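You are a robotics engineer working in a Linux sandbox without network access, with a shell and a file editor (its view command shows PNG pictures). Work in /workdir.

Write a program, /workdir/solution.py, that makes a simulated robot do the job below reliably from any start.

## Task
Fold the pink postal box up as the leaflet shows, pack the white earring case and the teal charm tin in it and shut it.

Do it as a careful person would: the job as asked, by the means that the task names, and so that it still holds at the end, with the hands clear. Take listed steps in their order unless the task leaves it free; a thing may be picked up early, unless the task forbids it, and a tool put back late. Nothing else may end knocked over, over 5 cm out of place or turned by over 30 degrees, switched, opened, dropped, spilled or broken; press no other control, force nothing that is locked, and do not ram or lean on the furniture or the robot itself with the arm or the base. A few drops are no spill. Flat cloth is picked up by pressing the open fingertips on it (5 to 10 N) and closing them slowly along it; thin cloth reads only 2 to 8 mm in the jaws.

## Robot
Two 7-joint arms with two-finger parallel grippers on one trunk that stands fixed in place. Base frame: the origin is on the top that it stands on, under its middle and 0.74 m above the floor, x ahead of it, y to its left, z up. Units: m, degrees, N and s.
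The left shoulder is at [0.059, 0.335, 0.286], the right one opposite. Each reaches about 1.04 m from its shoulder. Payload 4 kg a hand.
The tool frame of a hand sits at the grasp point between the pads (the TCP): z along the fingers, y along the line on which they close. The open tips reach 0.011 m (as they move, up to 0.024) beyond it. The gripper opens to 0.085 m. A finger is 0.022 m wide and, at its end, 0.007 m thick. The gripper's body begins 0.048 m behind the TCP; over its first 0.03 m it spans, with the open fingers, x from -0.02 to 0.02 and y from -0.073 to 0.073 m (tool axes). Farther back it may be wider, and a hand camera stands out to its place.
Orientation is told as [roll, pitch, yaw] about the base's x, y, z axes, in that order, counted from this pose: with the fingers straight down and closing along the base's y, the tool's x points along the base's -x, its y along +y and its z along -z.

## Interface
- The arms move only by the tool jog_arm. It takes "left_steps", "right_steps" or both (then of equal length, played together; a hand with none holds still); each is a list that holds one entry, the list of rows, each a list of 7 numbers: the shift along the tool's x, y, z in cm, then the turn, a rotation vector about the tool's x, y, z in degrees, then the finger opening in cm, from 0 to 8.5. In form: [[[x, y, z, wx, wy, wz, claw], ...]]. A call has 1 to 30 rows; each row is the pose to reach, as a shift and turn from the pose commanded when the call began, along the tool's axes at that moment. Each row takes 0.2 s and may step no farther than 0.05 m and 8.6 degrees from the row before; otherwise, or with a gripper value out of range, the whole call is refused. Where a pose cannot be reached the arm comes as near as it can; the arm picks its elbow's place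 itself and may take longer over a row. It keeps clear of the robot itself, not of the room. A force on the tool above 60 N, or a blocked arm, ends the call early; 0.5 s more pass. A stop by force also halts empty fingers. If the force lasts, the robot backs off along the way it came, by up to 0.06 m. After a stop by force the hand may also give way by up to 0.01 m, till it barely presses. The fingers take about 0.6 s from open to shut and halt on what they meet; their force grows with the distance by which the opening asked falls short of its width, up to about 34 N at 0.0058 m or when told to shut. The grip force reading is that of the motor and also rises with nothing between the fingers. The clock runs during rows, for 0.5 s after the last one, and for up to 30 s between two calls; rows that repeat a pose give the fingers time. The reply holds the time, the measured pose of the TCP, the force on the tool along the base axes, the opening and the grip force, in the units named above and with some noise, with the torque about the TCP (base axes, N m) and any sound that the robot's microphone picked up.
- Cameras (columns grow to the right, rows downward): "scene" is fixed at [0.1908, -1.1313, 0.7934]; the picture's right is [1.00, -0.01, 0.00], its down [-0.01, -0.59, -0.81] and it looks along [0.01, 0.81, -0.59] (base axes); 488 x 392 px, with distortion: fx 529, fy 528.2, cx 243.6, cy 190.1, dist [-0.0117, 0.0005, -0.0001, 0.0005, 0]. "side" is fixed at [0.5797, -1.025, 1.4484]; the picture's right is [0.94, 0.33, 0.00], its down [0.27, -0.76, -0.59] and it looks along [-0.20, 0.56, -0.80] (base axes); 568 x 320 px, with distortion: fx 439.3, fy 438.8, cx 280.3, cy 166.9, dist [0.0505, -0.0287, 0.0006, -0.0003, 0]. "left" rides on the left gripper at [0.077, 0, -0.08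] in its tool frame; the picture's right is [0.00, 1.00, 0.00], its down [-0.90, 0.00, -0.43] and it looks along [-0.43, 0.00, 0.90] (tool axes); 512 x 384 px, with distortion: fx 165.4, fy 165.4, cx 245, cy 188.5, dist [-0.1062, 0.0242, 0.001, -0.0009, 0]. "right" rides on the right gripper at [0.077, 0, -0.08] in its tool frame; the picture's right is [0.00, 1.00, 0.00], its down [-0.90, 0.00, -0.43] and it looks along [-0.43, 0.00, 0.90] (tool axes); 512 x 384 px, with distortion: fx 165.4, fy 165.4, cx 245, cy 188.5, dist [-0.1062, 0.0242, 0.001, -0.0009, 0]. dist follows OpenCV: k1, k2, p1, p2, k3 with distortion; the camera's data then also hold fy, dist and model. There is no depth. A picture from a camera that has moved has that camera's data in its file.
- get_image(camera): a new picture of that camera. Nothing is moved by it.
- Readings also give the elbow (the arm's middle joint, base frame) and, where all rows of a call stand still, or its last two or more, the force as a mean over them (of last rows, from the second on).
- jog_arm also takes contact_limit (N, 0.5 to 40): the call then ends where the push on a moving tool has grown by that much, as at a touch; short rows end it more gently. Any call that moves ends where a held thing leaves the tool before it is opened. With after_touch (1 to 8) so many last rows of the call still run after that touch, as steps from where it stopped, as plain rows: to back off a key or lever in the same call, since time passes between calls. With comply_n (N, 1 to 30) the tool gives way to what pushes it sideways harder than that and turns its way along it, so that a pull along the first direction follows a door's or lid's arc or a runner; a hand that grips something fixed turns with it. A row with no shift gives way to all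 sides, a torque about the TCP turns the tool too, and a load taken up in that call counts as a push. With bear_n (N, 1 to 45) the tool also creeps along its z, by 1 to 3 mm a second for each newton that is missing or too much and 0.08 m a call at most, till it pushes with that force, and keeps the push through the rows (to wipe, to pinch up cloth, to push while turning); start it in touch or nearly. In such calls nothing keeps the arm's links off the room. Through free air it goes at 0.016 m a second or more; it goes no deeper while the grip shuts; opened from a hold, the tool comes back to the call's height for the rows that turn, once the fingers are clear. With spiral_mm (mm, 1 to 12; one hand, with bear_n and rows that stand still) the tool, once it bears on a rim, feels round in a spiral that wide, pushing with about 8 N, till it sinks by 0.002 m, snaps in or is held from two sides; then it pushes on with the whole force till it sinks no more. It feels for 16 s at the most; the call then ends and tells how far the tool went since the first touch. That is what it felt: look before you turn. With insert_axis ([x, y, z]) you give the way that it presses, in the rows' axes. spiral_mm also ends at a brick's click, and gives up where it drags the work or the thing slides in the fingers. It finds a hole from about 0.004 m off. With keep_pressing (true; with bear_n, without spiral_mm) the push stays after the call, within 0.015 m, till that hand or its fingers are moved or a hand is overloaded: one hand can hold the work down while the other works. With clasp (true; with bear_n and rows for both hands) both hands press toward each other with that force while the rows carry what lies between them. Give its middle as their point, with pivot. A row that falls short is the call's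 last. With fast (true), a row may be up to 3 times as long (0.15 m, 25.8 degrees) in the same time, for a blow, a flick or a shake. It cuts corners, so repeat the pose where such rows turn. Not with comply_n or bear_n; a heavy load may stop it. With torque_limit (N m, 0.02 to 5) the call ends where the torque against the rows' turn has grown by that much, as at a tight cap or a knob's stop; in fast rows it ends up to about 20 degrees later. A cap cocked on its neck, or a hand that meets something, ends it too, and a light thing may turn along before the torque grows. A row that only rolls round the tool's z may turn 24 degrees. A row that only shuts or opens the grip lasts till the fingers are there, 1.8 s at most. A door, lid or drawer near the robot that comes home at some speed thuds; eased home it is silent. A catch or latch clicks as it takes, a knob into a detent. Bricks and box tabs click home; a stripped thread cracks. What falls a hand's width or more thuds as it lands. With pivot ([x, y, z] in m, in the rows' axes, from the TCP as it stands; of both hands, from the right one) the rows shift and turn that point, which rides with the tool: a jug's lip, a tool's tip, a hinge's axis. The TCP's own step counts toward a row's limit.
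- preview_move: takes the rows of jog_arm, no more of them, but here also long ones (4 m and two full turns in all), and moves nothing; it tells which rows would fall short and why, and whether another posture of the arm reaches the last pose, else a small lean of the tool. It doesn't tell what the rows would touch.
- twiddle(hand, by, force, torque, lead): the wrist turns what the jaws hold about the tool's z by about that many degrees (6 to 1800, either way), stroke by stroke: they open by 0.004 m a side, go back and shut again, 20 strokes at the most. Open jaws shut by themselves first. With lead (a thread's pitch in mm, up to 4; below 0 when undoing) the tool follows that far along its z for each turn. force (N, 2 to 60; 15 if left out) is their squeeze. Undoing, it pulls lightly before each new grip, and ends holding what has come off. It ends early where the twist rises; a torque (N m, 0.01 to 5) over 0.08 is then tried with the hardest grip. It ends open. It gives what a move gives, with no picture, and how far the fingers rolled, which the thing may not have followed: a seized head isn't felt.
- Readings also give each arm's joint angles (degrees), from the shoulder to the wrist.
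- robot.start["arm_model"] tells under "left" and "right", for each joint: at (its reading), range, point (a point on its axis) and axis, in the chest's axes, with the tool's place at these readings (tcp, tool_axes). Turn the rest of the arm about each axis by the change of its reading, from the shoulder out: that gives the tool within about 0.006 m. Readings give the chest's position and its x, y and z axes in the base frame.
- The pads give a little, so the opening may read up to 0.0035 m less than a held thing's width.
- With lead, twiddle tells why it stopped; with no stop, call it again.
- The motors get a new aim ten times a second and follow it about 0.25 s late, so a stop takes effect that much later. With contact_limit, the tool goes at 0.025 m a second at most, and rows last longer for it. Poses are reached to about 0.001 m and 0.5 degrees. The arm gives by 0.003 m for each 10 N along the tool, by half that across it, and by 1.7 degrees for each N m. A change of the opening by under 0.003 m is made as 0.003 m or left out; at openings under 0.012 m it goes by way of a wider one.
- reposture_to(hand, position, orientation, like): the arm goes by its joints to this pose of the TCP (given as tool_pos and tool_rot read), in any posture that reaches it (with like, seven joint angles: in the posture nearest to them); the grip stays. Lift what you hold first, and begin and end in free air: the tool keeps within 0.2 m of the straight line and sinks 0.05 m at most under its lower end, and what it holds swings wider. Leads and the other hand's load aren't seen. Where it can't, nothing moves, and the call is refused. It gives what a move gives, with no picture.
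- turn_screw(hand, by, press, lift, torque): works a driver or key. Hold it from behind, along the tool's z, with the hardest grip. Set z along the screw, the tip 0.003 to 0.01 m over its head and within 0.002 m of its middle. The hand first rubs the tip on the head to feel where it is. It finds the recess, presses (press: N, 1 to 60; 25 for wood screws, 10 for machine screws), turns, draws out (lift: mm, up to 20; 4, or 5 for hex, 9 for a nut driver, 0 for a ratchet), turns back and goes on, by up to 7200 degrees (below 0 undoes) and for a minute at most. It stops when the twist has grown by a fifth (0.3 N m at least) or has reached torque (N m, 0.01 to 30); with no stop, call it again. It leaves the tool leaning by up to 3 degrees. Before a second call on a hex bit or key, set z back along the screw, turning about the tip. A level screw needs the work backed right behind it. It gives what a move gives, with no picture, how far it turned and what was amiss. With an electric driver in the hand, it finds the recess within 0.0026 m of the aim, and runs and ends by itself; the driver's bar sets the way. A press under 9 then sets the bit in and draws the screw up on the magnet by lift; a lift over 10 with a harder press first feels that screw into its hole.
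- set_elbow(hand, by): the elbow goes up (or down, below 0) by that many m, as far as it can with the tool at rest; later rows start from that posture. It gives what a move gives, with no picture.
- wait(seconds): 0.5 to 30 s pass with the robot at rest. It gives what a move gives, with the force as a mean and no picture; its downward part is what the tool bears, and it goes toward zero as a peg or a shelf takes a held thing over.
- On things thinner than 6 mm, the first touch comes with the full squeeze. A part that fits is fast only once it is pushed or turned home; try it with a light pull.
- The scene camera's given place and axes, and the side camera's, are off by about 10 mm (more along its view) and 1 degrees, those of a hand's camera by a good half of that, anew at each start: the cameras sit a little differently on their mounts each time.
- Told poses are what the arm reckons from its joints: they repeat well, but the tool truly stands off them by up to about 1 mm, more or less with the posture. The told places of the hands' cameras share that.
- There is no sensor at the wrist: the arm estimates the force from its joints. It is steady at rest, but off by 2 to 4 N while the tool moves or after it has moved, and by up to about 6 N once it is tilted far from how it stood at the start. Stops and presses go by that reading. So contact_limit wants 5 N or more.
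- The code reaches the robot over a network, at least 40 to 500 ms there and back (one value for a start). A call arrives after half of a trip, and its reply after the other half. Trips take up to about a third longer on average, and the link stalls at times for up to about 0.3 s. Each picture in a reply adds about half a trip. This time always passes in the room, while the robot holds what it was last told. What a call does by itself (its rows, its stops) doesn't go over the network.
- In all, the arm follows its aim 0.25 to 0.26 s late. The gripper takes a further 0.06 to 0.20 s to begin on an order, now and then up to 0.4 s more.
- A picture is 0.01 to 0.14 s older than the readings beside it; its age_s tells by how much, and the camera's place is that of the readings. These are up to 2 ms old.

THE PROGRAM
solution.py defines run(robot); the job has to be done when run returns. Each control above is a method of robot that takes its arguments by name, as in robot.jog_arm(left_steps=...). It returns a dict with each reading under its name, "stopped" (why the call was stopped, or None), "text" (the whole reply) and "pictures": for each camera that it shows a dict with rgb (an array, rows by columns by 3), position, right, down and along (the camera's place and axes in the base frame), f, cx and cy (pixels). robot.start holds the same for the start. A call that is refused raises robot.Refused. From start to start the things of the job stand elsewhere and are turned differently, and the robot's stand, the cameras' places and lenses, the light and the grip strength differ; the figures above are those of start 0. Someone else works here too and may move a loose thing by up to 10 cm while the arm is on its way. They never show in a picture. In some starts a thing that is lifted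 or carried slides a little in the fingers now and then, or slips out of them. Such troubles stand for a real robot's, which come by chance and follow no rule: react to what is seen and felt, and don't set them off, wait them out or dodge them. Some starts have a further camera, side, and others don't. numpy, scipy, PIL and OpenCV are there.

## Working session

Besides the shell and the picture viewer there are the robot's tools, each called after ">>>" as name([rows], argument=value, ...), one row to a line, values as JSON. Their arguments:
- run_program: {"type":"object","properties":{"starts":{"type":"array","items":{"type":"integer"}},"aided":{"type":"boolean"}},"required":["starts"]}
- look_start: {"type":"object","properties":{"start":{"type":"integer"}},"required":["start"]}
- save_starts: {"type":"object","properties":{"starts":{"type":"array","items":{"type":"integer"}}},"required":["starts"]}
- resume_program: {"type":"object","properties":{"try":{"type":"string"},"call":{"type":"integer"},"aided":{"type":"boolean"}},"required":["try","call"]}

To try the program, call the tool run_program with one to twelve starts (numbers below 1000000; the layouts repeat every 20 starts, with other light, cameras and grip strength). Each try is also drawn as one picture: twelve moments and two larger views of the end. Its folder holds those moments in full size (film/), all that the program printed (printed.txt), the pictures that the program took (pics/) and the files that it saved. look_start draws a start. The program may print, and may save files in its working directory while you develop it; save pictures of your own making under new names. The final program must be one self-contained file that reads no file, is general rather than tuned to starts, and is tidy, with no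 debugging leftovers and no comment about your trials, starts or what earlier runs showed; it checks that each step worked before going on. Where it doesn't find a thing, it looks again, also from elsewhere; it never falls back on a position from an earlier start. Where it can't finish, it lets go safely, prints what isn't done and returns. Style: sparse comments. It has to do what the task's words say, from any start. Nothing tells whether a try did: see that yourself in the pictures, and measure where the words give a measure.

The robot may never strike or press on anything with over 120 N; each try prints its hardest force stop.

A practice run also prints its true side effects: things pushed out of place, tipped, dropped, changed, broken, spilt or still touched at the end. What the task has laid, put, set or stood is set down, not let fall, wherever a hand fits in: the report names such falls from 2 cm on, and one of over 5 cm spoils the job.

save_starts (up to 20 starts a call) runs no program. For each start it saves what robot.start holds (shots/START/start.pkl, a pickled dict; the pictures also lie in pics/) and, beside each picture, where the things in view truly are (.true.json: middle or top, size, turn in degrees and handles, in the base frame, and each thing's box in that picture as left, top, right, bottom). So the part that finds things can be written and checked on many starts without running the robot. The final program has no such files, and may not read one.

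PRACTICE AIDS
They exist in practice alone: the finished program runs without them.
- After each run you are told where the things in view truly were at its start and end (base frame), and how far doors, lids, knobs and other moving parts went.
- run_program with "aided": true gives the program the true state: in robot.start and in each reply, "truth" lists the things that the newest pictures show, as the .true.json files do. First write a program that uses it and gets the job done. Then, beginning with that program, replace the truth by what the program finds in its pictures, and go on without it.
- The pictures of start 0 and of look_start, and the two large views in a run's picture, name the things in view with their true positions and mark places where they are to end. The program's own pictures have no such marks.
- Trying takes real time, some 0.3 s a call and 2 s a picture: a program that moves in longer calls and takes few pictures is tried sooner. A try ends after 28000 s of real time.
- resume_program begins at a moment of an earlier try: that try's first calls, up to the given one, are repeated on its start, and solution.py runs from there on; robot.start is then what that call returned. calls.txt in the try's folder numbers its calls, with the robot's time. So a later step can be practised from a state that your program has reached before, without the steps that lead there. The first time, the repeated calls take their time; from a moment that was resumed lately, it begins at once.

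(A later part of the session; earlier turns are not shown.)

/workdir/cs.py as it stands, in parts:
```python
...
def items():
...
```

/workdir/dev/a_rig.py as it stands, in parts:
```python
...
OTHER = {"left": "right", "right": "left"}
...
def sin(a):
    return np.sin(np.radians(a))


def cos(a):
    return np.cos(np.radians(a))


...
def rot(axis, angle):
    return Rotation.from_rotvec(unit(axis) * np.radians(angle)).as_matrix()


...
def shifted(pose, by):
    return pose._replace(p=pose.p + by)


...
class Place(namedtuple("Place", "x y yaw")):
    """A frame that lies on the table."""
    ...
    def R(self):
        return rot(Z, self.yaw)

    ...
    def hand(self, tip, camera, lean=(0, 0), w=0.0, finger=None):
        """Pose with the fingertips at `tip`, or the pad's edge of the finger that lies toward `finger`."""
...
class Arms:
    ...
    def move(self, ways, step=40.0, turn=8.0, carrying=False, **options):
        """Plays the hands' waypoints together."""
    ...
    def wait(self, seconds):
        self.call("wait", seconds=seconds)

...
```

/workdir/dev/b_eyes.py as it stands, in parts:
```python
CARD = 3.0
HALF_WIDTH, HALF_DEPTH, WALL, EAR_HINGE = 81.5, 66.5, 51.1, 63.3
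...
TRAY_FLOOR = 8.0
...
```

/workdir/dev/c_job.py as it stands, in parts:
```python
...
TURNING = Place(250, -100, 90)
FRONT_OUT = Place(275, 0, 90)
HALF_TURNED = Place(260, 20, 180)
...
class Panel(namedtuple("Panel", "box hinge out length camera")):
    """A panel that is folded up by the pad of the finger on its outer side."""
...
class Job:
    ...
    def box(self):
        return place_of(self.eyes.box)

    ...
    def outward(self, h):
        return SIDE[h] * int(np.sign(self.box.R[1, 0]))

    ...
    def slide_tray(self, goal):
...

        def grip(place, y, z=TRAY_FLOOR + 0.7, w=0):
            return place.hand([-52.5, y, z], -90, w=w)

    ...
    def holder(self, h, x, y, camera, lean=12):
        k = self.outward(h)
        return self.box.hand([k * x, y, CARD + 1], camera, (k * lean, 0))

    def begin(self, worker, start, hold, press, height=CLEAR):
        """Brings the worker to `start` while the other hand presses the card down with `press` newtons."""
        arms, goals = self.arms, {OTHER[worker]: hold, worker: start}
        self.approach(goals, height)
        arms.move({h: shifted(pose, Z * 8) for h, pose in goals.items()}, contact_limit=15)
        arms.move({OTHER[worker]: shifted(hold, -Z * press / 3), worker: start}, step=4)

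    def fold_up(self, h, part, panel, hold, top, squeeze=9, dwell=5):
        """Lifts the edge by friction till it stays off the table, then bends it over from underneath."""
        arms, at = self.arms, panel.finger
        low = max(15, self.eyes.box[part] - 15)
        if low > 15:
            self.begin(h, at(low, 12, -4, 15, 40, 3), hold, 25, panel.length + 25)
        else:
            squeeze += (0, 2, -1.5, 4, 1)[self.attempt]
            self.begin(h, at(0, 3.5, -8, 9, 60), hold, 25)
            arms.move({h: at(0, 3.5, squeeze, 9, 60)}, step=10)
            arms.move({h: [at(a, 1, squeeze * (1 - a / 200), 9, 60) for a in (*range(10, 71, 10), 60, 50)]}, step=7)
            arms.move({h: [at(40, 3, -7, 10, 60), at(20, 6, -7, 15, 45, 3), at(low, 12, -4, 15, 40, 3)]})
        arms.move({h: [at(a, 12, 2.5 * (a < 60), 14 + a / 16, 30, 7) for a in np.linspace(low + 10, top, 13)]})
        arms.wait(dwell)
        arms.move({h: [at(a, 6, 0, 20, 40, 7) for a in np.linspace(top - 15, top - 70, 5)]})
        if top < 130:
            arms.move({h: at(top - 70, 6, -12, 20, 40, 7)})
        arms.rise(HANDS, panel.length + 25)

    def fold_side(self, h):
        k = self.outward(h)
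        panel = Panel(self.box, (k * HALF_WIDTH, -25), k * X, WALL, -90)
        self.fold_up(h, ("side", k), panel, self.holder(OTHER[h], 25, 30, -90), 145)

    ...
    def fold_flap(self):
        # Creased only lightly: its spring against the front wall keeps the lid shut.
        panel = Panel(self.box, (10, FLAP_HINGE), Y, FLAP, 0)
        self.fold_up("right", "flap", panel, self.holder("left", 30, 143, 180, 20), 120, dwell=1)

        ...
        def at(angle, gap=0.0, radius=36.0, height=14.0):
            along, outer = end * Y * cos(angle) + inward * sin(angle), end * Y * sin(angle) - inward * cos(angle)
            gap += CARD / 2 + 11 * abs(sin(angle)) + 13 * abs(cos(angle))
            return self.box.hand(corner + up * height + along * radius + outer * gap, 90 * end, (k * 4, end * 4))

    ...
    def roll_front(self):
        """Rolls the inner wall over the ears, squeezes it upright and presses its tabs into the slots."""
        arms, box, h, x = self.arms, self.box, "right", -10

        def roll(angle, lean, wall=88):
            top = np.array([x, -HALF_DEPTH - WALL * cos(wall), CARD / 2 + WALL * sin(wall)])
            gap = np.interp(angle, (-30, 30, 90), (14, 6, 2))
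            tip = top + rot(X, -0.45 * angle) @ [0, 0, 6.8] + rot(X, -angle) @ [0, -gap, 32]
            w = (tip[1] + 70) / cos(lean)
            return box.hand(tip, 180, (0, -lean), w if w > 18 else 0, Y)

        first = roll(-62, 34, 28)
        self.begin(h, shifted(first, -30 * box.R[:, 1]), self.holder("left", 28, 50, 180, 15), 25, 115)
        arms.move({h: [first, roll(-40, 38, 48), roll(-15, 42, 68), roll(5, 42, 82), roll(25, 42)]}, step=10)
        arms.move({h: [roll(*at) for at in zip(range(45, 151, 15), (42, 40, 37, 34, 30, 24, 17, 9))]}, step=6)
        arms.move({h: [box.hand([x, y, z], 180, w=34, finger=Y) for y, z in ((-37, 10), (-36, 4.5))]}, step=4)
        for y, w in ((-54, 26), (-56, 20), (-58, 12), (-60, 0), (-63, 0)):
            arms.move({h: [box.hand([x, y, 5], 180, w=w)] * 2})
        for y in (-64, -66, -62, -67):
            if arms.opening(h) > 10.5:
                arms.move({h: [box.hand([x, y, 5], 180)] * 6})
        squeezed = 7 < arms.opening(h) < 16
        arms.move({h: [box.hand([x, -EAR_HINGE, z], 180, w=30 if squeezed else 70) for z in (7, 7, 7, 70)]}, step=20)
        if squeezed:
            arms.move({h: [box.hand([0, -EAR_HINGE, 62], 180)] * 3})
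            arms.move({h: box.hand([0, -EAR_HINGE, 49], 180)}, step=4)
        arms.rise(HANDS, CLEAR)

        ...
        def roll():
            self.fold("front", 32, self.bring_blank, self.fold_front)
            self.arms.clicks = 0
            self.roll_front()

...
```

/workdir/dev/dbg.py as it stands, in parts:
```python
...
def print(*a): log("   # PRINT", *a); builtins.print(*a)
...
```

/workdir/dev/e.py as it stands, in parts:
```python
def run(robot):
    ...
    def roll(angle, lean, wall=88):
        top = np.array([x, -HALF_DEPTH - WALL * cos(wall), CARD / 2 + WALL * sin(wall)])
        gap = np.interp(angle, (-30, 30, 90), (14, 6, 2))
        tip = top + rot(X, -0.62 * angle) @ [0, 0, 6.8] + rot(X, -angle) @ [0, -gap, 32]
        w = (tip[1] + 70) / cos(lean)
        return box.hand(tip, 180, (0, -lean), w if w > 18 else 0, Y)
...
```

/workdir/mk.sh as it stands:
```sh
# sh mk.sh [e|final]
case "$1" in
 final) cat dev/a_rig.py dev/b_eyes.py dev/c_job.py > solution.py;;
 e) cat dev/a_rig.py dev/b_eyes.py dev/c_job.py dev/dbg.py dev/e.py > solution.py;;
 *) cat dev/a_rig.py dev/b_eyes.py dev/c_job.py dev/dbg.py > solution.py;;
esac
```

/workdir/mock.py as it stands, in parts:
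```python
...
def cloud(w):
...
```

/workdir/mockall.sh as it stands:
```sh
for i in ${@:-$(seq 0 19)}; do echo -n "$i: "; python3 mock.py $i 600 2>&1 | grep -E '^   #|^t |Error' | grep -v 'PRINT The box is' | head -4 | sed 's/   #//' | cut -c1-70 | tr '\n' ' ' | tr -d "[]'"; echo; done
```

```bash
cd /workdir && cat $(ls -dt runs/* | head -1)/log.txt | sed 's/ Q.*//' | cut -c1-200
```

```text
#7 begin+4 box(281,-2,2,91,0) board(288,240,6,-90,0) case(333,240,17,-90,0) tin(245,240,17,-90,0) fw=41 lfe=83 ls=80 rfe=84 rs=80 F3,-0,-0 F3,-2,2
#8 begin+5 F-0,3,26 F2,-2,1
#9  fw=91 iw=6 lfe=93 rfe=93 wt=8 F-0,3,26 F4,-4,0
#10  fw=93 iw=13 lfe=106 rfe=106 wt=16 F-0,3,26 F3,-3,5 w32.5
#11  lfe=109 rfe=110 wt=31 F-1,3,26 F3,-2,6 w41.8
#12  lfe=105 ls=78 rfe=106 wt=46 F-0,3,26 F2,-0,7 w46.5
#13  iw=16 lfe=108 ls=82 rfe=108 rs=82 wt=60 F-0,3,26 F2,-4,9 w47.1
#14  wt=62 F-0,3,26 F1,-4,8 w46.8
#15  fw=76 iw=6 lfe=87 rfe=87 wt=39 F-0,3,26 F2,-2,-1
#16  fw=79 iw=8 wt=48 F-0,3,26 F3,-2,4 w31.9
#17  fw=86 lfe=90 rfe=91 F-0,3,26 F3,-3,4 w41.5
#18  iw=15 lfe=93 rfe=93 wt=53 F-0,3,26 F2,-4,4 w46.5
#19  iw=30 F-0,3,26 F1,-4,8 w47.1
   #20  ['stopped in row 2 (right hand): the held thing left the tool; the commanded pose is now the measured one']
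#20  fw=89 lfe=95 ls=85 rfe=95 rs=85 wt=66 F2,1,2 F1,-3,3 w45.3
#21  iw=33 lfe=93 rfe=94 wt=69 F0,3,26 F0,-4,6 w45.0
#22  fw=88 lfe=91 ls=88 rfe=91 rs=88 wt=83 F0,3,26 F1,-3,5 w41.2
#23  ls=90 rs=90 wt=97 F0,3,26 F-1,-2,4 w33.5
#24  iw=49 F0,3,26 F-1,-2,4 w27.3
```

```bash
cd /workdir && for d in 057_start137 057_start108; do grep -E " (ls|rs)=" runs/$d/log.txt | sed 's/ F.*//; s/ [lr]be=[-0-9]*//g' | cut -c1-100 | head -32 | tr '\n' ';'; echo; echo; done
```

```text
#102 fold_up+10 rs=42;#103 fold_up+11 rs=25;#104 fold_up+12 rfe=-5 rs=138;#106 fold_up+14 rfe=-0 rs=81;#118 fold_up+10 ls=42;#119 fold_up+11 ls=26;#120 fold_up+12 lfe=-7 ls=139;#122 fold_up+14 lfe=-0 ls=81;#132 fold_ear+11 rfe=145 rs=78;#134 fold_ear+17 rfe=84 rs=81;#145 fold_ear+11 lfe=144 ls=78;#147 fold_ear+17 lfe=83 ls=82;#197 fold_up+12 fw=91 iw=5 lfe=91 ls=80 rfe=91 wt=6;#225 roll_front+13 fw=91 iw=6 lfe=91 rfe=91 rs=79 wt=8;#226 roll_front+14 fw=88 iw=86 lfe=89 ls=86 rfe=89 rs=86 wt=60;#233 roll_front+22 fw=52 iw=68 lfe=83 ls=82 rfe=84 rs=81 wt=31;

#100 fold_up+10 rs=44;#101 fold_up+11 rs=26;#102 fold_up+12 rfe=-5 rs=138;#103 fold_up+13 rfe=-10 rs=139;#104 fold_up+14 rfe=-0 rs=81;#116 fold_up+10 ls=43;#117 fold_up+11 ls=26;#118 fold_up+12 lfe=-6 ls=138;#119 fold_up+13 lfe=-11 ls=140;#120 fold_up+14 lfe=-0 ls=81;#130 fold_ear+11 rfe=144 rs=78;#132 fold_ear+17 rfe=82 rs=81;#143 fold_ear+11 lfe=144 ls=78;#145 fold_ear+17 lfe=83 ls=82;#191 fold_up+12 fw=91 iw=5 lfe=91 ls=80 rfe=91 rs=79 wt=6;#218 roll_front+14 iw=46 lfe=90 ls=90 rfe=90 rs=90 wt=97;#223 roll_front+17 iw=101 ls=88 rs=88 wt=72;
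```

```bash
cd /workdir && python3 - <<'E'
p='dev/c_job.py'; s=open(p).read()
def rep(a,b):
    global s
    assert s.count(a)==1,(a,s.count(a)); s=s.replace(a,b)
rep("FRONT_OUT = Place(275, 0, 90)","FRONT_OUT = Place(300, 0, 90)")
rep("z=TRAY_FLOOR + 0.7","z=TRAY_FLOOR - 0.3")
rep('''            arms.move({h: at(0, 3.5, squeeze, 9, 60)}, step=10)
''','''            if part == "front":
                # The long panel slips off the very tip: prop its edge up a little first.
                arms.move({h: at(0, 3.5, squeeze, 9, 60)}, step=10)
                arms.move({h: [at(3, 1, squeeze, 9, 60), at(3, 1, -8, 9, 60), at(0, 3.5, -8, 9, 60)]}, step=4)
            arms.move({h: at(0, 3.5, squeeze, 9, 60)}, step=10)
''')
rep("self.holder(OTHER[h], 25, 30, -90), 145)","self.holder(OTHER[h], 25, 30, -90), 152, dwell=9)")
rep("rot(X, -0.45 * angle)","rot(X, -0.62 * angle)")
rep('''        first = roll(-62, 34, 28)
        self.begin(h, shifted(first, -30 * box.R[:, 1]), self.holder("left", 28, 50, 180, 15), 25, 115)
        arms.move({h: [first, roll(-40, 38, 48), roll(-15, 42, 68), roll(5, 42, 82), roll(25, 42)]}, step=10)
        arms.move({h: [roll(*at) for at in zip(range(45, 151, 15), (42, 40, 37, 34, 30, 24, 17, 9))]}, step=6)
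''','''        first, hold = roll(-62, 34, 28), self.holder("left", 28, 50, 180, 15)
        way = [roll(*at) for at in zip((25, *range(45, 151, 15)), (42, 42, 40, 37, 34, 30, 24, 17, 9))]
        if self.eyes.box["top"] + self.eyes.box["inner"] < 70:
            # Creasing pushes the wall in between the sides, so it is let out again before the roll.
            self.begin(h, shifted(first, -30 * box.R[:, 1]), hold, 25, 115)
            arms.move({h: [first, roll(-40, 38, 48), roll(-15, 42, 68), roll(5, 42, 82)] + way[:5]}, step=8)
            arms.wait(3)
            arms.move({h: way[3::-1]}, step=10)
        else:
            self.begin(h, box.hand([x, -135, 25], 180, (0, -42), 60, -Y), hold, 25, 135)
            arms.move({h: box.hand([x, -70, 32], 180, (0, -42), 60, -Y)}, step=10)
            way = way[3:]
        arms.move({h: way}, step=6)
''')
rep('''for z in (7, 7, 7, 70)]}, step=20)''','''for z in (7, 7, 7, 90)]}, step=20)''')
rep('''[box.hand([0, -EAR_HINGE, 62], 180)] * 3''','''[box.hand([0, -EAR_HINGE, z], 180) for z in (90, 90, 90, 60)]''')
open(p,'w').write(s)
E
sh mk.sh; sh mockall.sh 2>&1 | tail -22 | cut -c1-220
```

```text
0: 134 roll_front+31 hands=5 t 657.6000000000099 
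1: 126 roll_front+31 hands=5 t 636.8000000000064 
2: 125 roll_front+31 hands=5 t 648.9000000000082 
3: 127 roll_front+31 hands=5 t 642.300000000007 
4: 134 roll_front+31 hands=5 t 654.2000000000095 
5: 141 roll_front+31 hands=5 t 686.2000000000144 
6: 133 roll_front+31 hands=5 t 654.1000000000093 
7: 26 approach+4 hands=5 134 roll_front+31 hands=5 t 668.4000000000117 
8: 134 roll_front+31 hands=5 t 655.0000000000095 
9: 127 roll_front+31 hands=5 t 640.5000000000073 
10: 127 roll_front+31 hands=5 t 640.4000000000068 
11: 140 roll_front+31 hands=5 t 678.900000000013 
12: 129 roll_front+31 hands=5 t 660.2000000000105 
13: 129 roll_front+31 hands=5 292 overhead+10 diag=-15 293 overhead+10 diag=-12 295 overhead+8 diag=-1 
14: 134 roll_front+31 hands=5 t 662.7000000000107 
15: 135 roll_front+31 hands=5 t 679.5000000000135 
16: 134 roll_front+31 hands=5 t 676.6000000000129 
17: 136 roll_front+31 hands=5 137 roll_front+35 J6=1 140 overhead+8 ELBOW 465 140 overhead+8 wall=-45 diag=-90 J6=-39 
18: 133 roll_front+31 hands=5 t 652.700000000009 
19: 129 roll_front+31 hands=5 t 660.3000000000104 
```

```bash
cd /workdir && cat mockall.sh mock.py | cut -c1-260; cat kin.py | cut -c1-220
```

```text
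for i in ${@:-$(seq 0 19)}; do echo -n "$i: "; python3 mock.py $i 600 2>&1 | grep -E '^   #|^t |Error' | grep -v 'PRINT The box is' | head -4 | sed 's/   #//' | cut -c1-70 | tr '\n' ' ' | tr -d "[]'"; echo; done
"""kinematic dry run: python3 mock.py start"""
import sys, pickle, os, numpy as np
from kin import *
from tools_truth import truth
from scipy.spatial import cKDTree
def cloud(w):
    P=[]; t=tip_reach(w)
    def box(x0,x1,y0,y1,d0,d1,ref=24):
        for x in np.linspace(x0,x1,max(2,int((x1-x0)/10)+1)):
            for y in np.linspace(y0,y1,max(2,int(abs(y1-y0)/10)+1)):
                for d in np.linspace(d0,d1,max(2,int((d1-d0)/10)+1)): P.append((x,y,ref-d))
    def cyl(r,d0,d1):
        for d in np.arange(d0,d1,10):
            for a in range(0,360,15): P.append((r*cos(a),r*sin(a),24-d))
    for s in (1,-1):
        box(-11,11,s*w/2,s*(w/2+5),0,7,t); box(-11,11,s*w/2,s*(w/2+13),7,42,t)
        for f in np.linspace(0,1,6): 
            y=(w/2+32)*(1-f)+(67+w/14)*f; box(-18,18,s*(y-15),s*y,48+47*f,50+47*f,t*(1-f)+24*f)
    box(-21,21,-45,45,72,133); cyl(39,133,175); cyl(44,175,330); box(-60,-30,-15,15,113,152); box(65,105,-22,22,100,148); box(40,92,-45,45,168,208)
    return np.array(P)
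class Refused(Exception): pass
class Mock:
    Refused=Refused
    def __init__(s,i):
        s.start=pickle.load(open(f'/workdir/shots/{i}/start.pkl','rb')); s.M=s.start['arm_model']
        s.T=list(truth(i).values()); s.start['truth']=s.T; s.t=0; s.n=0
        s.q={h:np.array(s.start[h+'_joint angles'],float) for h in HANDS}; s.w={h:85. for h in HANDS}
        s.cmd={h:fk(s.M[h],s.q[h])[0] for h in HANDS}; s.hook=None
    def jac(s,h,q):
        p,P,A=fk(s.M[h],q); return p,P,np.vstack([np.cross(A,p.p-P).T/1000,A.T])
    def ik(s,h,goal,q=None,it=8):
        q=s.q[h].copy() if q is None else np.array(q,float); lo,hi=np.array(s.M[h]['range']).T
        for _ in range(it):
            p,P,J=s.jac(h,q); e=np.r_[(goal.p-p.p)/1000,np.radians(p.R@turn_between(p.R,goal.R))]
            if norm(e)<1e-4: break
            dq=np.degrees(J.T@np.linalg.solve(J@J.T+1e-4*np.eye(6),e)); q=np.clip(q+dq*min(1,20/abs(dq).max()),lo,hi)
        return q,norm(e[:3])<.003 and norm(e[3:])<.03
    def rep(s,text=''):
        if os.environ.get('Q'): s.n2=getattr(s,'n2',0)+1; print('Q',s.n2,*[(np.round(s.q[h]).astype(int).tolist(),np.round(fk(s.M[h],s.q[h])[0].p).astype(int).tolist()) for h in HANDS],text[:30],file=open('/tmp/q.txt','a'))
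        s.n+=1
        r={'t':s.t,'stopped':None,'text':text,'truth':s.T,'chest position':[0,0,.286]}
        for h in HANDS:
            p,P,A=fk(s.M[h],s.q[h])
            r.update({h+'_tool_pos':p.p/1000,h+'_tool_rot':Rotation.from_matrix(p.R@DOWN).as_euler('xyz',degrees=True),h+'_force':[0,0,0],h+'_gripper_width':s.w[h]/1000,h+'_finger_force':0,h+'_joint angles':s.q[h].copy(),h+'_elbow':P[3]/1000})
        return r
    def points(s,h):
        p,P,A=fk(s.M[h],s.q[h]); k=round(s.w[h]/5)*5
        if k not in CL: CL[k]=cloud(k)
        return CL[k]@p.R.T+p.p,P
    def check(s,W):
        C={h:s.points(h) for h in HANDS}
        d=cKDTree(C['left'][0]).query(C['right'][0],distance_upper_bound=80)[0].min(); W['hands']=min(W.get('hands',99),d)
        F={h:np.linspace(C[h][1][3],C[h][1][5],12) for h in HANDS}
        W['arms']=min(W.get('arms',99),cKDTree(F['left']).query(F['right'])[0].min()-100,*[cKDTree(C[OTHER[h]][0]).query(F[h])[0].min()-50 for h in HANDS])
        for h in HANDS:
            c=C[h][0]
            W['wall']=min(W.get('wall',99),470+200*(s.n<3)-max(c[:,1].max(),F[h][:,1].max()+50))
            W['diag']=min(W.get('diag',99),558+200*(s.n<4)-max((c[:,0]+c[:,1]).max()*.707,(F[h][:,0]+F[h][:,1]).max()*.707+50))
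            W['mast']=min(W.get('mast',99),(np.hypot(c[:,0],c[:,1])-50)[c[:,2]<130].min(initial=99))
            W['base']=min(W.get('base',99),(np.hypot(c[:,0]-60,abs(c[:,1])-330)-55).min())
            W['table']=min(W.get('table',99),c[:,2].min()+45)
            W['J2']=min(W.get('J2',99),s.q[h][1]+15+99*(s.n<8)); W['J6']=min(W.get('J6',99),s.q[h][5]+25+199*(s.n<8))
            if s.hook: s.hook(h,c,W)
    def jog_arm(s,fast=False,**kw):
        text=''; W={}; rows={h:kw[h+'_steps'][0] for h in HANDS if h+'_steps' in kw}; c0=dict(s.cmd); bad=set()
        for h,r in rows.items():
            r=np.array([[0]*7]+r); lim=3 if fast else 1
            if len(r)>31 or np.linalg.norm(np.diff(r[:,:3],axis=0),axis=1).max()>5*lim or r[:,6].max()>8.5 or r[:,6].min()<0: raise Refused('rows')
        for k in range(len(r)-1):
            for h in rows:
                x=np.array(rows[h][k]); g=Pose(c0[h].p+c0[h].R@x[:3]*10,c0[h].R@rot(x[3:6],norm(x[3:6])),0)
                q,ok=s.ik(h,g)
                if abs(q-s.q[h]).max()>45: text+='%s jump %s; '%(h,np.round(q-s.q[h]))
                s.q[h]=q; s.cmd[h]=g; s.w[h]=x[6]*10
                if not ok and h not in bad: bad.add(h); text+=h+' hand out of reach row %d %s; '%(k,np.round(q))
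            s.check(W); s.t+=.2
        for h in bad: s.cmd[h]=fk(s.M[h],s.q[h])[0]
        s.t+=.7
        return s.rep(text+' '.join('%s=%.0f'%x for x in W.items() if x[1]<7.5))
    def set_elbow(s,hand,by):
        h=hand
        for _ in range(60):
            p,P,J=s.jac(h,s.q[h]); n=np.linalg.svd(J)[2][-1]; best=None
            for sg in (3,-3):
                q,ok=s.ik(h,s.cmd[h],s.q[h]+sg*n)
                if ok and fk(s.M[h],q)[1][3][2]>P[3][2]+.1: best=q
            if best is None: break
            s.q[h]=best
        s.t+=1.5; return s.rep()
    def reposture_to(s,hand,position,orientation,like):
        s.cmd[hand]=Pose(np.array(position)*1000,Rotation.from_euler('xyz',orientation,degrees=True).as_matrix()@DOWN,0)
        s.q[hand],ok=s.ik(hand,s.cmd[hand],like,60); s.t+=7
        if not ok: raise Refused('reposture')
        return s.rep()
    def wait(s,seconds): s.t+=seconds; return s.rep()
    def get_image(s,camera): return {'truth':s.T,'pictures':{camera:s.start['pictures'][camera]}}
CL={}
if __name__=='__main__':
    src=open('solution.py').read(); m=Mock(int(sys.argv[1])); os.chdir('/tmp'); G={}; exec(compile(src,'/workdir/solution.py','exec'),G); G['Arms'].check_grip=lambda *a:None
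    try: G['run'](m)
    finally: os.system("grep -B1 '^   #' /tmp/log.txt | grep -v '^--' | cut -c1-200 | head -%s"%(sys.argv[2] if len(sys.argv)>2 else 40)); print('t',m.t)
import pickle, types, numpy as np
exec(open('dev/a_rig.py').read())
def fk(M,q,chest=(0,0,286)):
    R=np.eye(3); t=np.zeros(3); P=[];Ax=[]
    for i in range(7):
        p=np.array(M['point'][i])*1000; a=np.array(M['axis'][i])
        P.append(R@p+t+chest); Ax.append(R@a)
        Ri=rot(a,q[i]-M['at'][i]); t=t+R@(p-Ri@p); R=R@Ri
    return Pose(R@np.array(M['tcp'])*1000+t+chest, R@np.array(M['tool_axes']).T,0),np.array(P),np.array(Ax)
if __name__=='__main__':
    np.set_printoptions(precision=1,suppress=True)
    for i in (3,12):
        s=pickle.load(open(f'shots/{i}/start.pkl','rb')); A=Arms(types.SimpleNamespace(start=s))
        for h in HANDS:
            for q in ([20,30,0,110,20,50,70],[-40,30,0,120,-60,30,-120]):
                print(h,q,A.posture(h,fk(s['arm_model'][h],q)[0]))
    for i in range(20):
        s=pickle.load(open(f'shots/{i}/start.pkl','rb')); print(i,*[(np.round(s[h+'_joint angles']).astype(int).tolist(),np.round(s[h+'_tool_pos'],2).tolist(),round(s[h+'_tool_rot'][2])) for h in HANDS])
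```

```bash
cd /workdir && mkdir -p /tmp/m17 && cd /tmp/m17 && cp /workdir/solution.py . && (cd /workdir; python3 mock.py 17 >/dev/null; ls -t elbow.txt /tmp/*/elbow.txt 2>/dev/null | head -2); awk '$1>=229 && $1<=246' /workdir/runs/057_start108/elbow.txt | cut -d' ' -f1-14
```

```text
229 jog_arm roll_front+26 1.2 165 230 681 46 20 -7 135 -29 15 66
230 set_elbow overhead+8 1.2 165 229 681 46 20 -7 135 -29 15 66
231 jog_arm overhead+8 1.8 158 281 692 29 15 -2 120 -28 58 74
232 jog_arm overhead+10 3.4 164 294 692 22 15 2 115 -23 65 81
233 jog_arm overhead+10 2.9 164 294 692 22 15 2 115 -23 65 81
234 wait overhead+11 1.1 164 294 692 22 15 2 115 -23 65 81
237 jog_arm approach+4 3.8 128 289 699 35 11 18 115 -4 55 -15
238 jog_arm approach+4 3.0 128 289 699 35 11 18 115 -4 55 -15
239 set_elbow approach+4 1.6 128 289 699 35 11 18 115 -4 55 -15
240 jog_arm carry+13 2.8 128 289 699 35 11 18 115 -4 55 -15
241 jog_arm carry+14 1.2 128 289 699 35 11 18 115 -4 55 -15
242 jog_arm carry+20 1.0 128 289 699 35 11 18 115 -4 55 -15
243 jog_arm carry+20 3.6 128 289 699 35 11 18 115 -4 55 -15
244 jog_arm carry+20 3.5 128 289 699 35 11 18 115 -4 55 -15
245 jog_arm carry+20 1.0 128 289 699 35 11 18 115 -4 55 -15
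246 jog_arm carry+25 1.8 128 289 699 35 11 18 115 -4 55 -15
```

```bash
cd /workdir && awk '$1>=98 && $1<=141' /tmp/elbow.txt | cut -d' ' -f1-14 | awk '{k=$5$6$7$8$9$10$11$12$13$14; if(k!=p)print; p=k}'; python3 - <<'E'
import glob,collections
m=collections.defaultdict(lambda:[99,99])
for f in glob.glob('/workdir/runs/05[567]*/elbow.txt')+['/tmp/elbow.txt']:
    for l in open(f):
        w=l.split()
        if len(w)<24 or int(w[0])<8: continue
        v=list(map(float,w[4:])); k=w[2].split('+')[0]
        m[k][0]=min(m[k][0],v[8]); m[k][1]=min(m[k][1],v[18])
print(dict(m))
E
```

```text
98 wait fold_ear+12 4.0 228 157 631 47 35 -5 133 -59 5 6
100 jog_arm fold_ear+18 1.3 122 179 674 70 22 24 130 -42 25 -12
101 jog_arm overhead+8 1.5 120 235 692 61 15 32 118 -30 60 -15
102 jog_arm overhead+10 3.5 151 268 692 37 15 21 115 -27 65 87
104 jog_arm approach+4 2.7 147 208 679 57 21 9 133 -42 19 79
106 jog_arm begin+4 1.1 251 197 637 36 34 -17 136 -61 -0 99
107 jog_arm begin+5 1.7 288 202 616 31 39 -25 136 -59 -7 98
117 jog_arm fold_up+21 1.7 93 240 696 73 13 28 129 -32 32 68
118 jog_arm overhead+8 1.3 111 234 693 65 14 30 119 -33 54 72
119 jog_arm overhead+10 3.5 144 244 689 49 16 36 115 -30 67 91
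123 jog_arm approach+4 3.1 100 225 692 72 15 27 131 -36 29 73
124 jog_arm begin+4 1.3 236 185 640 41 33 -11 136 -93 3 131
125 jog_arm begin+5 1.7 215 143 629 52 35 3 137 -109 12 147
137 jog_arm roll_front+35 1.3 283 305 642 9 33 -56 132 -126 -24 162
138 set_elbow overhead+8 1.5 254 288 657 14 29 -46 132 -139 -19 175
140 jog_arm overhead+8 1.7 381 465 523 -21 57 -97 117 -140 -64 175
141 reposture_to overhead+9 7.0 198 341 684 -2 20 -42 118 -12 52 55
{'overhead': [-64.0, 15.0], 'approach': [15.0, 15.0], 'slide_tray': [11.0, 54.0], 'repeat': [48.0, 54.0], 'drag': [26.0, 16.0], 'begin': [-11.0, -10.0], 'fold_up': [-12.0, 2.0], 'fold_ear': [-10.0, -10.0], 'put_in': [28.0, 54.0], 'push_lid': [8.0, 26.0], 'roll_front': [-24.0, 32.0], 'carry': [55.0, 16.0]}
```

```bash
cd /workdir && python3 - <<'E'
p='dev/c_job.py'; s=open(p).read()
def rep(a,b,n=1):
    global s
    assert s.count(a)==n,(a,s.count(a)); s=s.replace(a,b)
rep('''        k = self.outward(h)
        return self.box.hand([k * x, y, CARD + 1], camera, (k * lean, 0))
''','''        """Leans away from the other hand, and toward the camera to keep the wrist bent."""
        k = self.outward(h)
        return self.box.hand([k * x, y, CARD + 1.5], camera, (k * lean + 10 * cos(camera), 10 * sin(camera)))
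''')
rep('self.holder("left", 28, 50, 180, 15)','self.holder("left", 32, 54, 180, 16)',2)
rep('hold, 25, 115)','hold, 29, 115)'); rep('hold, 25, 135)','hold, 29, 135)')
rep('self.holder("left", 30, 143, 180, 20)','self.holder("left", 30, 143, 180, 27)')
open(p,'w').write(s)
E
cat > j6.py <<'E'
import sys,collections
m=collections.defaultdict(lambda:[99,0,99,0])
for f in sys.argv[1:]:
    for l in open(f):
        w=l.split()
        if len(w)<24 or int(w[0])<12: continue
        v=list(map(int,w[4:])); k=w[2].split('+')[0]; a=m[k]
        a[:]=min(a[0],v[8]),max(a[1],abs(v[7])),min(a[2],v[18]),max(a[3],abs(v[17]))
print({k:v for k,v in m.items() if min(v[0],v[2])<15})
E
sh mk.sh; rm -f /tmp/el_*; for i in 0 5 7 13 17; do sh mockall.sh $i; cp /tmp/elbow.txt /tmp/el_$i; done; python3 j6.py /tmp/el_*; grep "begin+5" /tmp/el_17 | cut -d' ' -f1,8-14,18-24
```

```text
0: 62 fold_up+14 hands=2 66 fold_up+18 hands=6 74 fold_up+14 hands=2 78 fold_up+18 hands=6 
5: 69 fold_up+14 hands=2 73 fold_up+18 hands=6 81 fold_up+14 hands=2 85 fold_up+18 hands=6 
7: 26 approach+4 hands=5 61 fold_up+14 hands=2 65 fold_up+18 hands=6 74 fold_up+14 hands=2 
13: 57 fold_up+14 hands=2 61 fold_up+18 hands=6 69 fold_up+14 hands=2 73 fold_up+18 hands=6 
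17: 64 fold_up+14 hands=2 68 fold_up+18 hands=6 76 fold_up+14 hands=2 80 fold_up+18 hands=6 
{'slide_tray': [11, 50, 54, 5], 'begin': [8, 111, 10, 73], 'fold_up': [10, 111, 11, 66], 'fold_ear': [8, 69, 15, 73], 'roll_front': [11, 35, 36, 37], 'push_lid': [12, 67, 28, 41]}
62 30 35 -4 132 -33 9 -2 37 38 -5 124 -36 22 -6
74 37 38 -6 124 -36 20 -9 31 35 -0 131 -40 12 9
86 38 38 14 114 -26 33 -6 41 37 -2 126 -42 22 -1
95 49 37 8 126 -54 25 7 42 39 20 113 -30 36 1
107 57 35 2 130 -24 11 57 37 51 2 85 -8 52 -119
125 58 35 4 130 -29 11 62 36 72 25 42 -35 103 -106
159 38 32 2 129 -19 21 -19 55 35 1 136 -73 16 18
169 44 36 -14 136 -55 8 0 38 32 2 129 -19 21 -19
192 38 38 12 121 -44 23 12 39 41 12 118 -53 34 18
205 35 41 7 118 -49 32 15 29 38 -0 121 -25 19 -5
219 31 47 16 136 -107 49 -4 37 51 3 84 -10 53 -119
```

```bash
cd /workdir && python3 - <<'E'
p='dev/c_job.py'; s=open(p).read()
def rep(a,b,n=1):
    global s
    assert s.count(a)==n,(a,s.count(a)); s=s.replace(a,b)
rep('10 * cos(camera), 10 * sin(camera)','12 * cos(camera), 12 * sin(camera)')
rep('self.holder("left", 32, 54, 180, 16)','self.holder("left", 32, 54, 180, 18)',2)
rep('self.holder("left", 30, 143, 180, 27)','self.holder("left", 30, 143, 180, 8)')
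rep('self.holder(OTHER[h], 25, 30, -90)','self.holder(OTHER[h], 27, 30, -90, 14)')
open(p,'w').write(s)
E
sh mk.sh; rm -f /tmp/el_*; for i in $(seq 0 19); do sh mockall.sh $i; cp /tmp/elbow.txt /tmp/el_$i; done | sed 's/\.[0-9]* *$//' | tr '\n' ';'; python3 j6.py /tmp/el_*; for i in 3 17; do grep "begin+5" /tmp/el_$i | cut -d' ' -f1,8-14,18-24 | tail -1; done;  grep -h "begin+5" runs/05[57]_start1{08,19}/elbow.txt 2>/dev/null| awk '$1>280' | cut -d' ' -f1,8-14,18-24
```

```text
0: 62 fold_up+14 hands=4 64 fold_up+16 hands=6 66 fold_up+18 hands=5 74 fold_up+14 hands=4 ;1: 53 fold_up+14 hands=4 55 fold_up+16 hands=6 57 fold_up+18 hands=5 66 fold_up+14 hands=4 ;2: 53 fold_up+14 hands=4 55 fold_up+16 hands=6 57 fold_up+18 hands=5 65 fold_up+14 hands=4 ;3: 53 fold_up+14 hands=4 55 fold_up+16 hands=6 57 fold_up+18 hands=5 66 fold_up+14 hands=4 ;4: 60 fold_up+14 hands=4 62 fold_up+16 hands=6 64 fold_up+18 hands=5 73 fold_up+14 hands=4 ;5: 69 fold_up+14 hands=4 71 fold_up+16 hands=6 73 fold_up+18 hands=5 81 fold_up+14 hands=4 ;6: 61 fold_up+14 hands=4 63 fold_up+16 hands=6 65 fold_up+18 hands=5 73 fold_up+14 hands=4 ;7: 26 approach+4 hands=5 61 fold_up+14 hands=4 63 fold_up+16 hands=6 65 fold_up+18 hands=5 ;8: 61 fold_up+14 hands=4 63 fold_up+16 hands=6 65 fold_up+18 hands=5 74 fold_up+14 hands=4 ;9: 53 fold_up+14 hands=4 55 fold_up+16 hands=6 57 fold_up+18 hands=5 66 fold_up+14 hands=4 ;10: 52 fold_up+14 hands=4 54 fold_up+16 hands=6 56 fold_up+18 hands=5 66 fold_up+14 hands=4 ;11: 68 fold_up+14 hands=4 70 fold_up+16 hands=6 72 fold_up+18 hands=5 80 fold_up+14 hands=4 ;12: 57 fold_up+14 hands=4 59 fold_up+16 hands=6 61 fold_up+18 hands=5 69 fold_up+14 hands=4 ;13: 57 fold_up+14 hands=4 59 fold_up+16 hands=6 61 fold_up+18 hands=5 69 fold_up+14 hands=4 ;14: 62 fold_up+14 hands=4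 64 fold_up+16 hands=6 66 fold_up+18 hands=5 74 fold_up+14 hands=4 ;15: 61 fold_up+14 hands=4 63 fold_up+16 hands=6 65 fold_up+18 hands=5 74 fold_up+14 hands=4 ;16: 62 fold_up+14 hands=4 64 fold_up+16 hands=6 66 fold_up+18 hands=5 74 fold_up+14 hands=4 ;17: 64 fold_up+14 hands=4 66 fold_up+16 hands=6 68 fold_up+18 hands=5 76 fold_up+14 hands=4 ;18: 61 fold_up+14 hands=4 63 fold_up+16 hands=6 65 fold_up+18 hands=5 73 fold_up+14 hands=4 ;19: 57 fold_up+14 hands=4 59 fold_up+16 hands=6 61 fold_up+18 hands=5 69 fold_up+14 hands=4 ;{'slide_tray': [7, 68, 54, 8], 'drag': [25, 39, 14, 40], 'begin': [6, 87, 10, 71], 'fold_up': [6, 87, 11, 66], 'fold_ear': [12, 67, 20, 71], 'roll_front': [11, 37, 36, 37], 'push_lid': [11, 71, 28, 40]}
210 21 40 -16 127 -68 7 -56 38 51 4 84 -10 53 -118
219 21 40 -16 127 -68 7 -55 37 51 3 84 -9 53 -119
297 35 37 8 121 -36 22 4 29 37 -8 126 -45 12 9
312 28 37 -10 126 -44 11 8 36 37 10 121 -38 22 7
329 42 37 12 128 -81 24 -45 37 51 4 83 -10 53 -118
294 38 37 6 128 -81 21 -45 48 53 22 84 -28 56 -105
```

```bash
cd /workdir && cat > /tmp/hc.py <<'E'
import os,sys; os.chdir('/workdir'); sys.path.insert(0,'.')
from mock import *
exec(open('dev/b_eyes.py').read()); exec(open('dev/c_job.py').read())
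B=Place(0,0,0); at=Panel(B,(HALF_WIDTH,-25),X,WALL,-90).finger
def C(p): return cloud(p.w)@p.R.T+p.p
side=np.array([(-81.5-h*cos(86)+1.5,y,1.5+h*sin(86)) for h in range(20,52,3) for y in range(-120,121,3)])
for x,y,l,f,wf in ((25,30,12,0,7),(27,30,14,12,7),(25,30,12,12,12),(25,34,12,10,12),(24,30,13,12,14)):
    H=B.hand([-x,y,4.5],-90,(-l,-f)); c=C(H); T=cKDTree(c); o=[]
    for p in (at(145,12,0,23,30,wf),at(152,12,0,23.5,30,wf),at(137,6,0,20,40,wf)):
        d,i=T.query(C(p)); j=d.argmin(); o.append((round(d[j]),cloud(0)[i[j]].round().tolist()))
    print((x,y,l,f,wf),o,'side',T.query(side)[0].min().round())
E
python3 /tmp/hc.py
```

```text
(25, 30, 12, 0, 7) [(26, [21.0, -45.0, -58.0]), (25, [21.0, -45.0, -58.0]), (22, [85.0, -22.0, -76.0])] side 8.0
(27, 30, 14, 12, 7) [(7, [18.0, -67.0, -73.0]), (8, [18.0, -60.0, -62.0]), (6, [18.0, -52.0, -73.0])] side 4.0
(25, 30, 12, 12, 12) [(13, [18.0, -60.0, -64.0]), (14, [18.0, -67.0, -73.0]), (7, [21.0, -45.0, -78.0])] side 4.0
(25, 34, 12, 10, 12) [(20, [18.0, -60.0, -64.0]), (20, [21.0, -45.0, -58.0]), (15, [21.0, -45.0, -78.0])] side 5.0
(24, 30, 13, 12, 14) [(15, [18.0, -60.0, -64.0]), (16, [18.0, -60.0, -64.0]), (10, [21.0, -45.0, -78.0])] side 3.0
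```

```bash
cd /workdir && python3 - <<'E'
p='dev/c_job.py'; s=open(p).read()
def rep(a,b,n=1):
    global s
    assert s.count(a)==n,(a,s.count(a)); s=s.replace(a,b)
rep('12 * cos(camera), 12 * sin(camera)','10 * cos(camera), 10 * sin(camera)')
rep('self.holder("left", 32, 54, 180, 18)','self.holder("left", 32, 54, 180, 16)',2)
rep('self.holder("left", 30, 143, 180, 8)','self.holder("left", 30, 143, 150, 8)')
rep('self.holder(OTHER[h], 27, 30, -90, 14)','self.holder(OTHER[h], 24, 33, -90)')
rep('14 + a / 16, 30, 7)','14 + a / 16, 30, 4 + a / 19)')
rep('at(a, 6, 0, 20, 40, 7)','at(a, 6, 0, 20, 40, 10)')
rep('at(top - 70, 6, -12, 20, 40, 7)','at(top - 70, 6, -12, 20, 40, 10)')
open(p,'w').write(s)
E
sh mk.sh; rm -f /tmp/el_*; for i in 0 3 5 7 11 13 17 19; do sh mockall.sh $i; cp /tmp/elbow.txt /tmp/el_$i; done | sed 's/\.[0-9]* *$//' | tr '\n' ';'; python3 j6.py /tmp/el_*
```

```text
0: 62 fold_up+14 hands=4 74 fold_up+14 hands=4 134 roll_front+31 hands=3 196 fold_up+18 hands=5 ;3: 53 fold_up+14 hands=4 66 fold_up+14 hands=4 126 roll_front+31 hands=3 189 fold_up+18 hands=5 ;5: 69 fold_up+14 hands=4 81 fold_up+14 hands=4 141 roll_front+31 hands=3 203 fold_up+18 hands=5 ;7: 26 approach+4 hands=5 61 fold_up+14 hands=4 74 fold_up+14 hands=4 134 roll_front+31 hands=3 ;11: 68 fold_up+14 hands=4 80 fold_up+14 hands=4 140 roll_front+31 hands=3 202 fold_up+18 hands=5 ;13: 57 fold_up+14 hands=4 69 fold_up+14 hands=4 129 roll_front+31 hands=3 191 fold_up+18 hands=5 ;17: 64 fold_up+14 hands=4 76 fold_up+14 hands=4 136 roll_front+31 hands=3 198 fold_up+18 hands=5 ;19: 57 fold_up+14 hands=4 69 fold_up+14 hands=4 129 roll_front+31 hands=3 191 fold_up+18 hands=5 ;{'slide_tray': [11, 61, 54, 7], 'begin': [8, 68, 10, 73], 'fold_up': [8, 65, 11, 64], 'fold_ear': [8, 68, 15, 73], 'roll_front':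 [11, 35, 37, 38], 'push_lid': [10, 70, 28, 41]}
```

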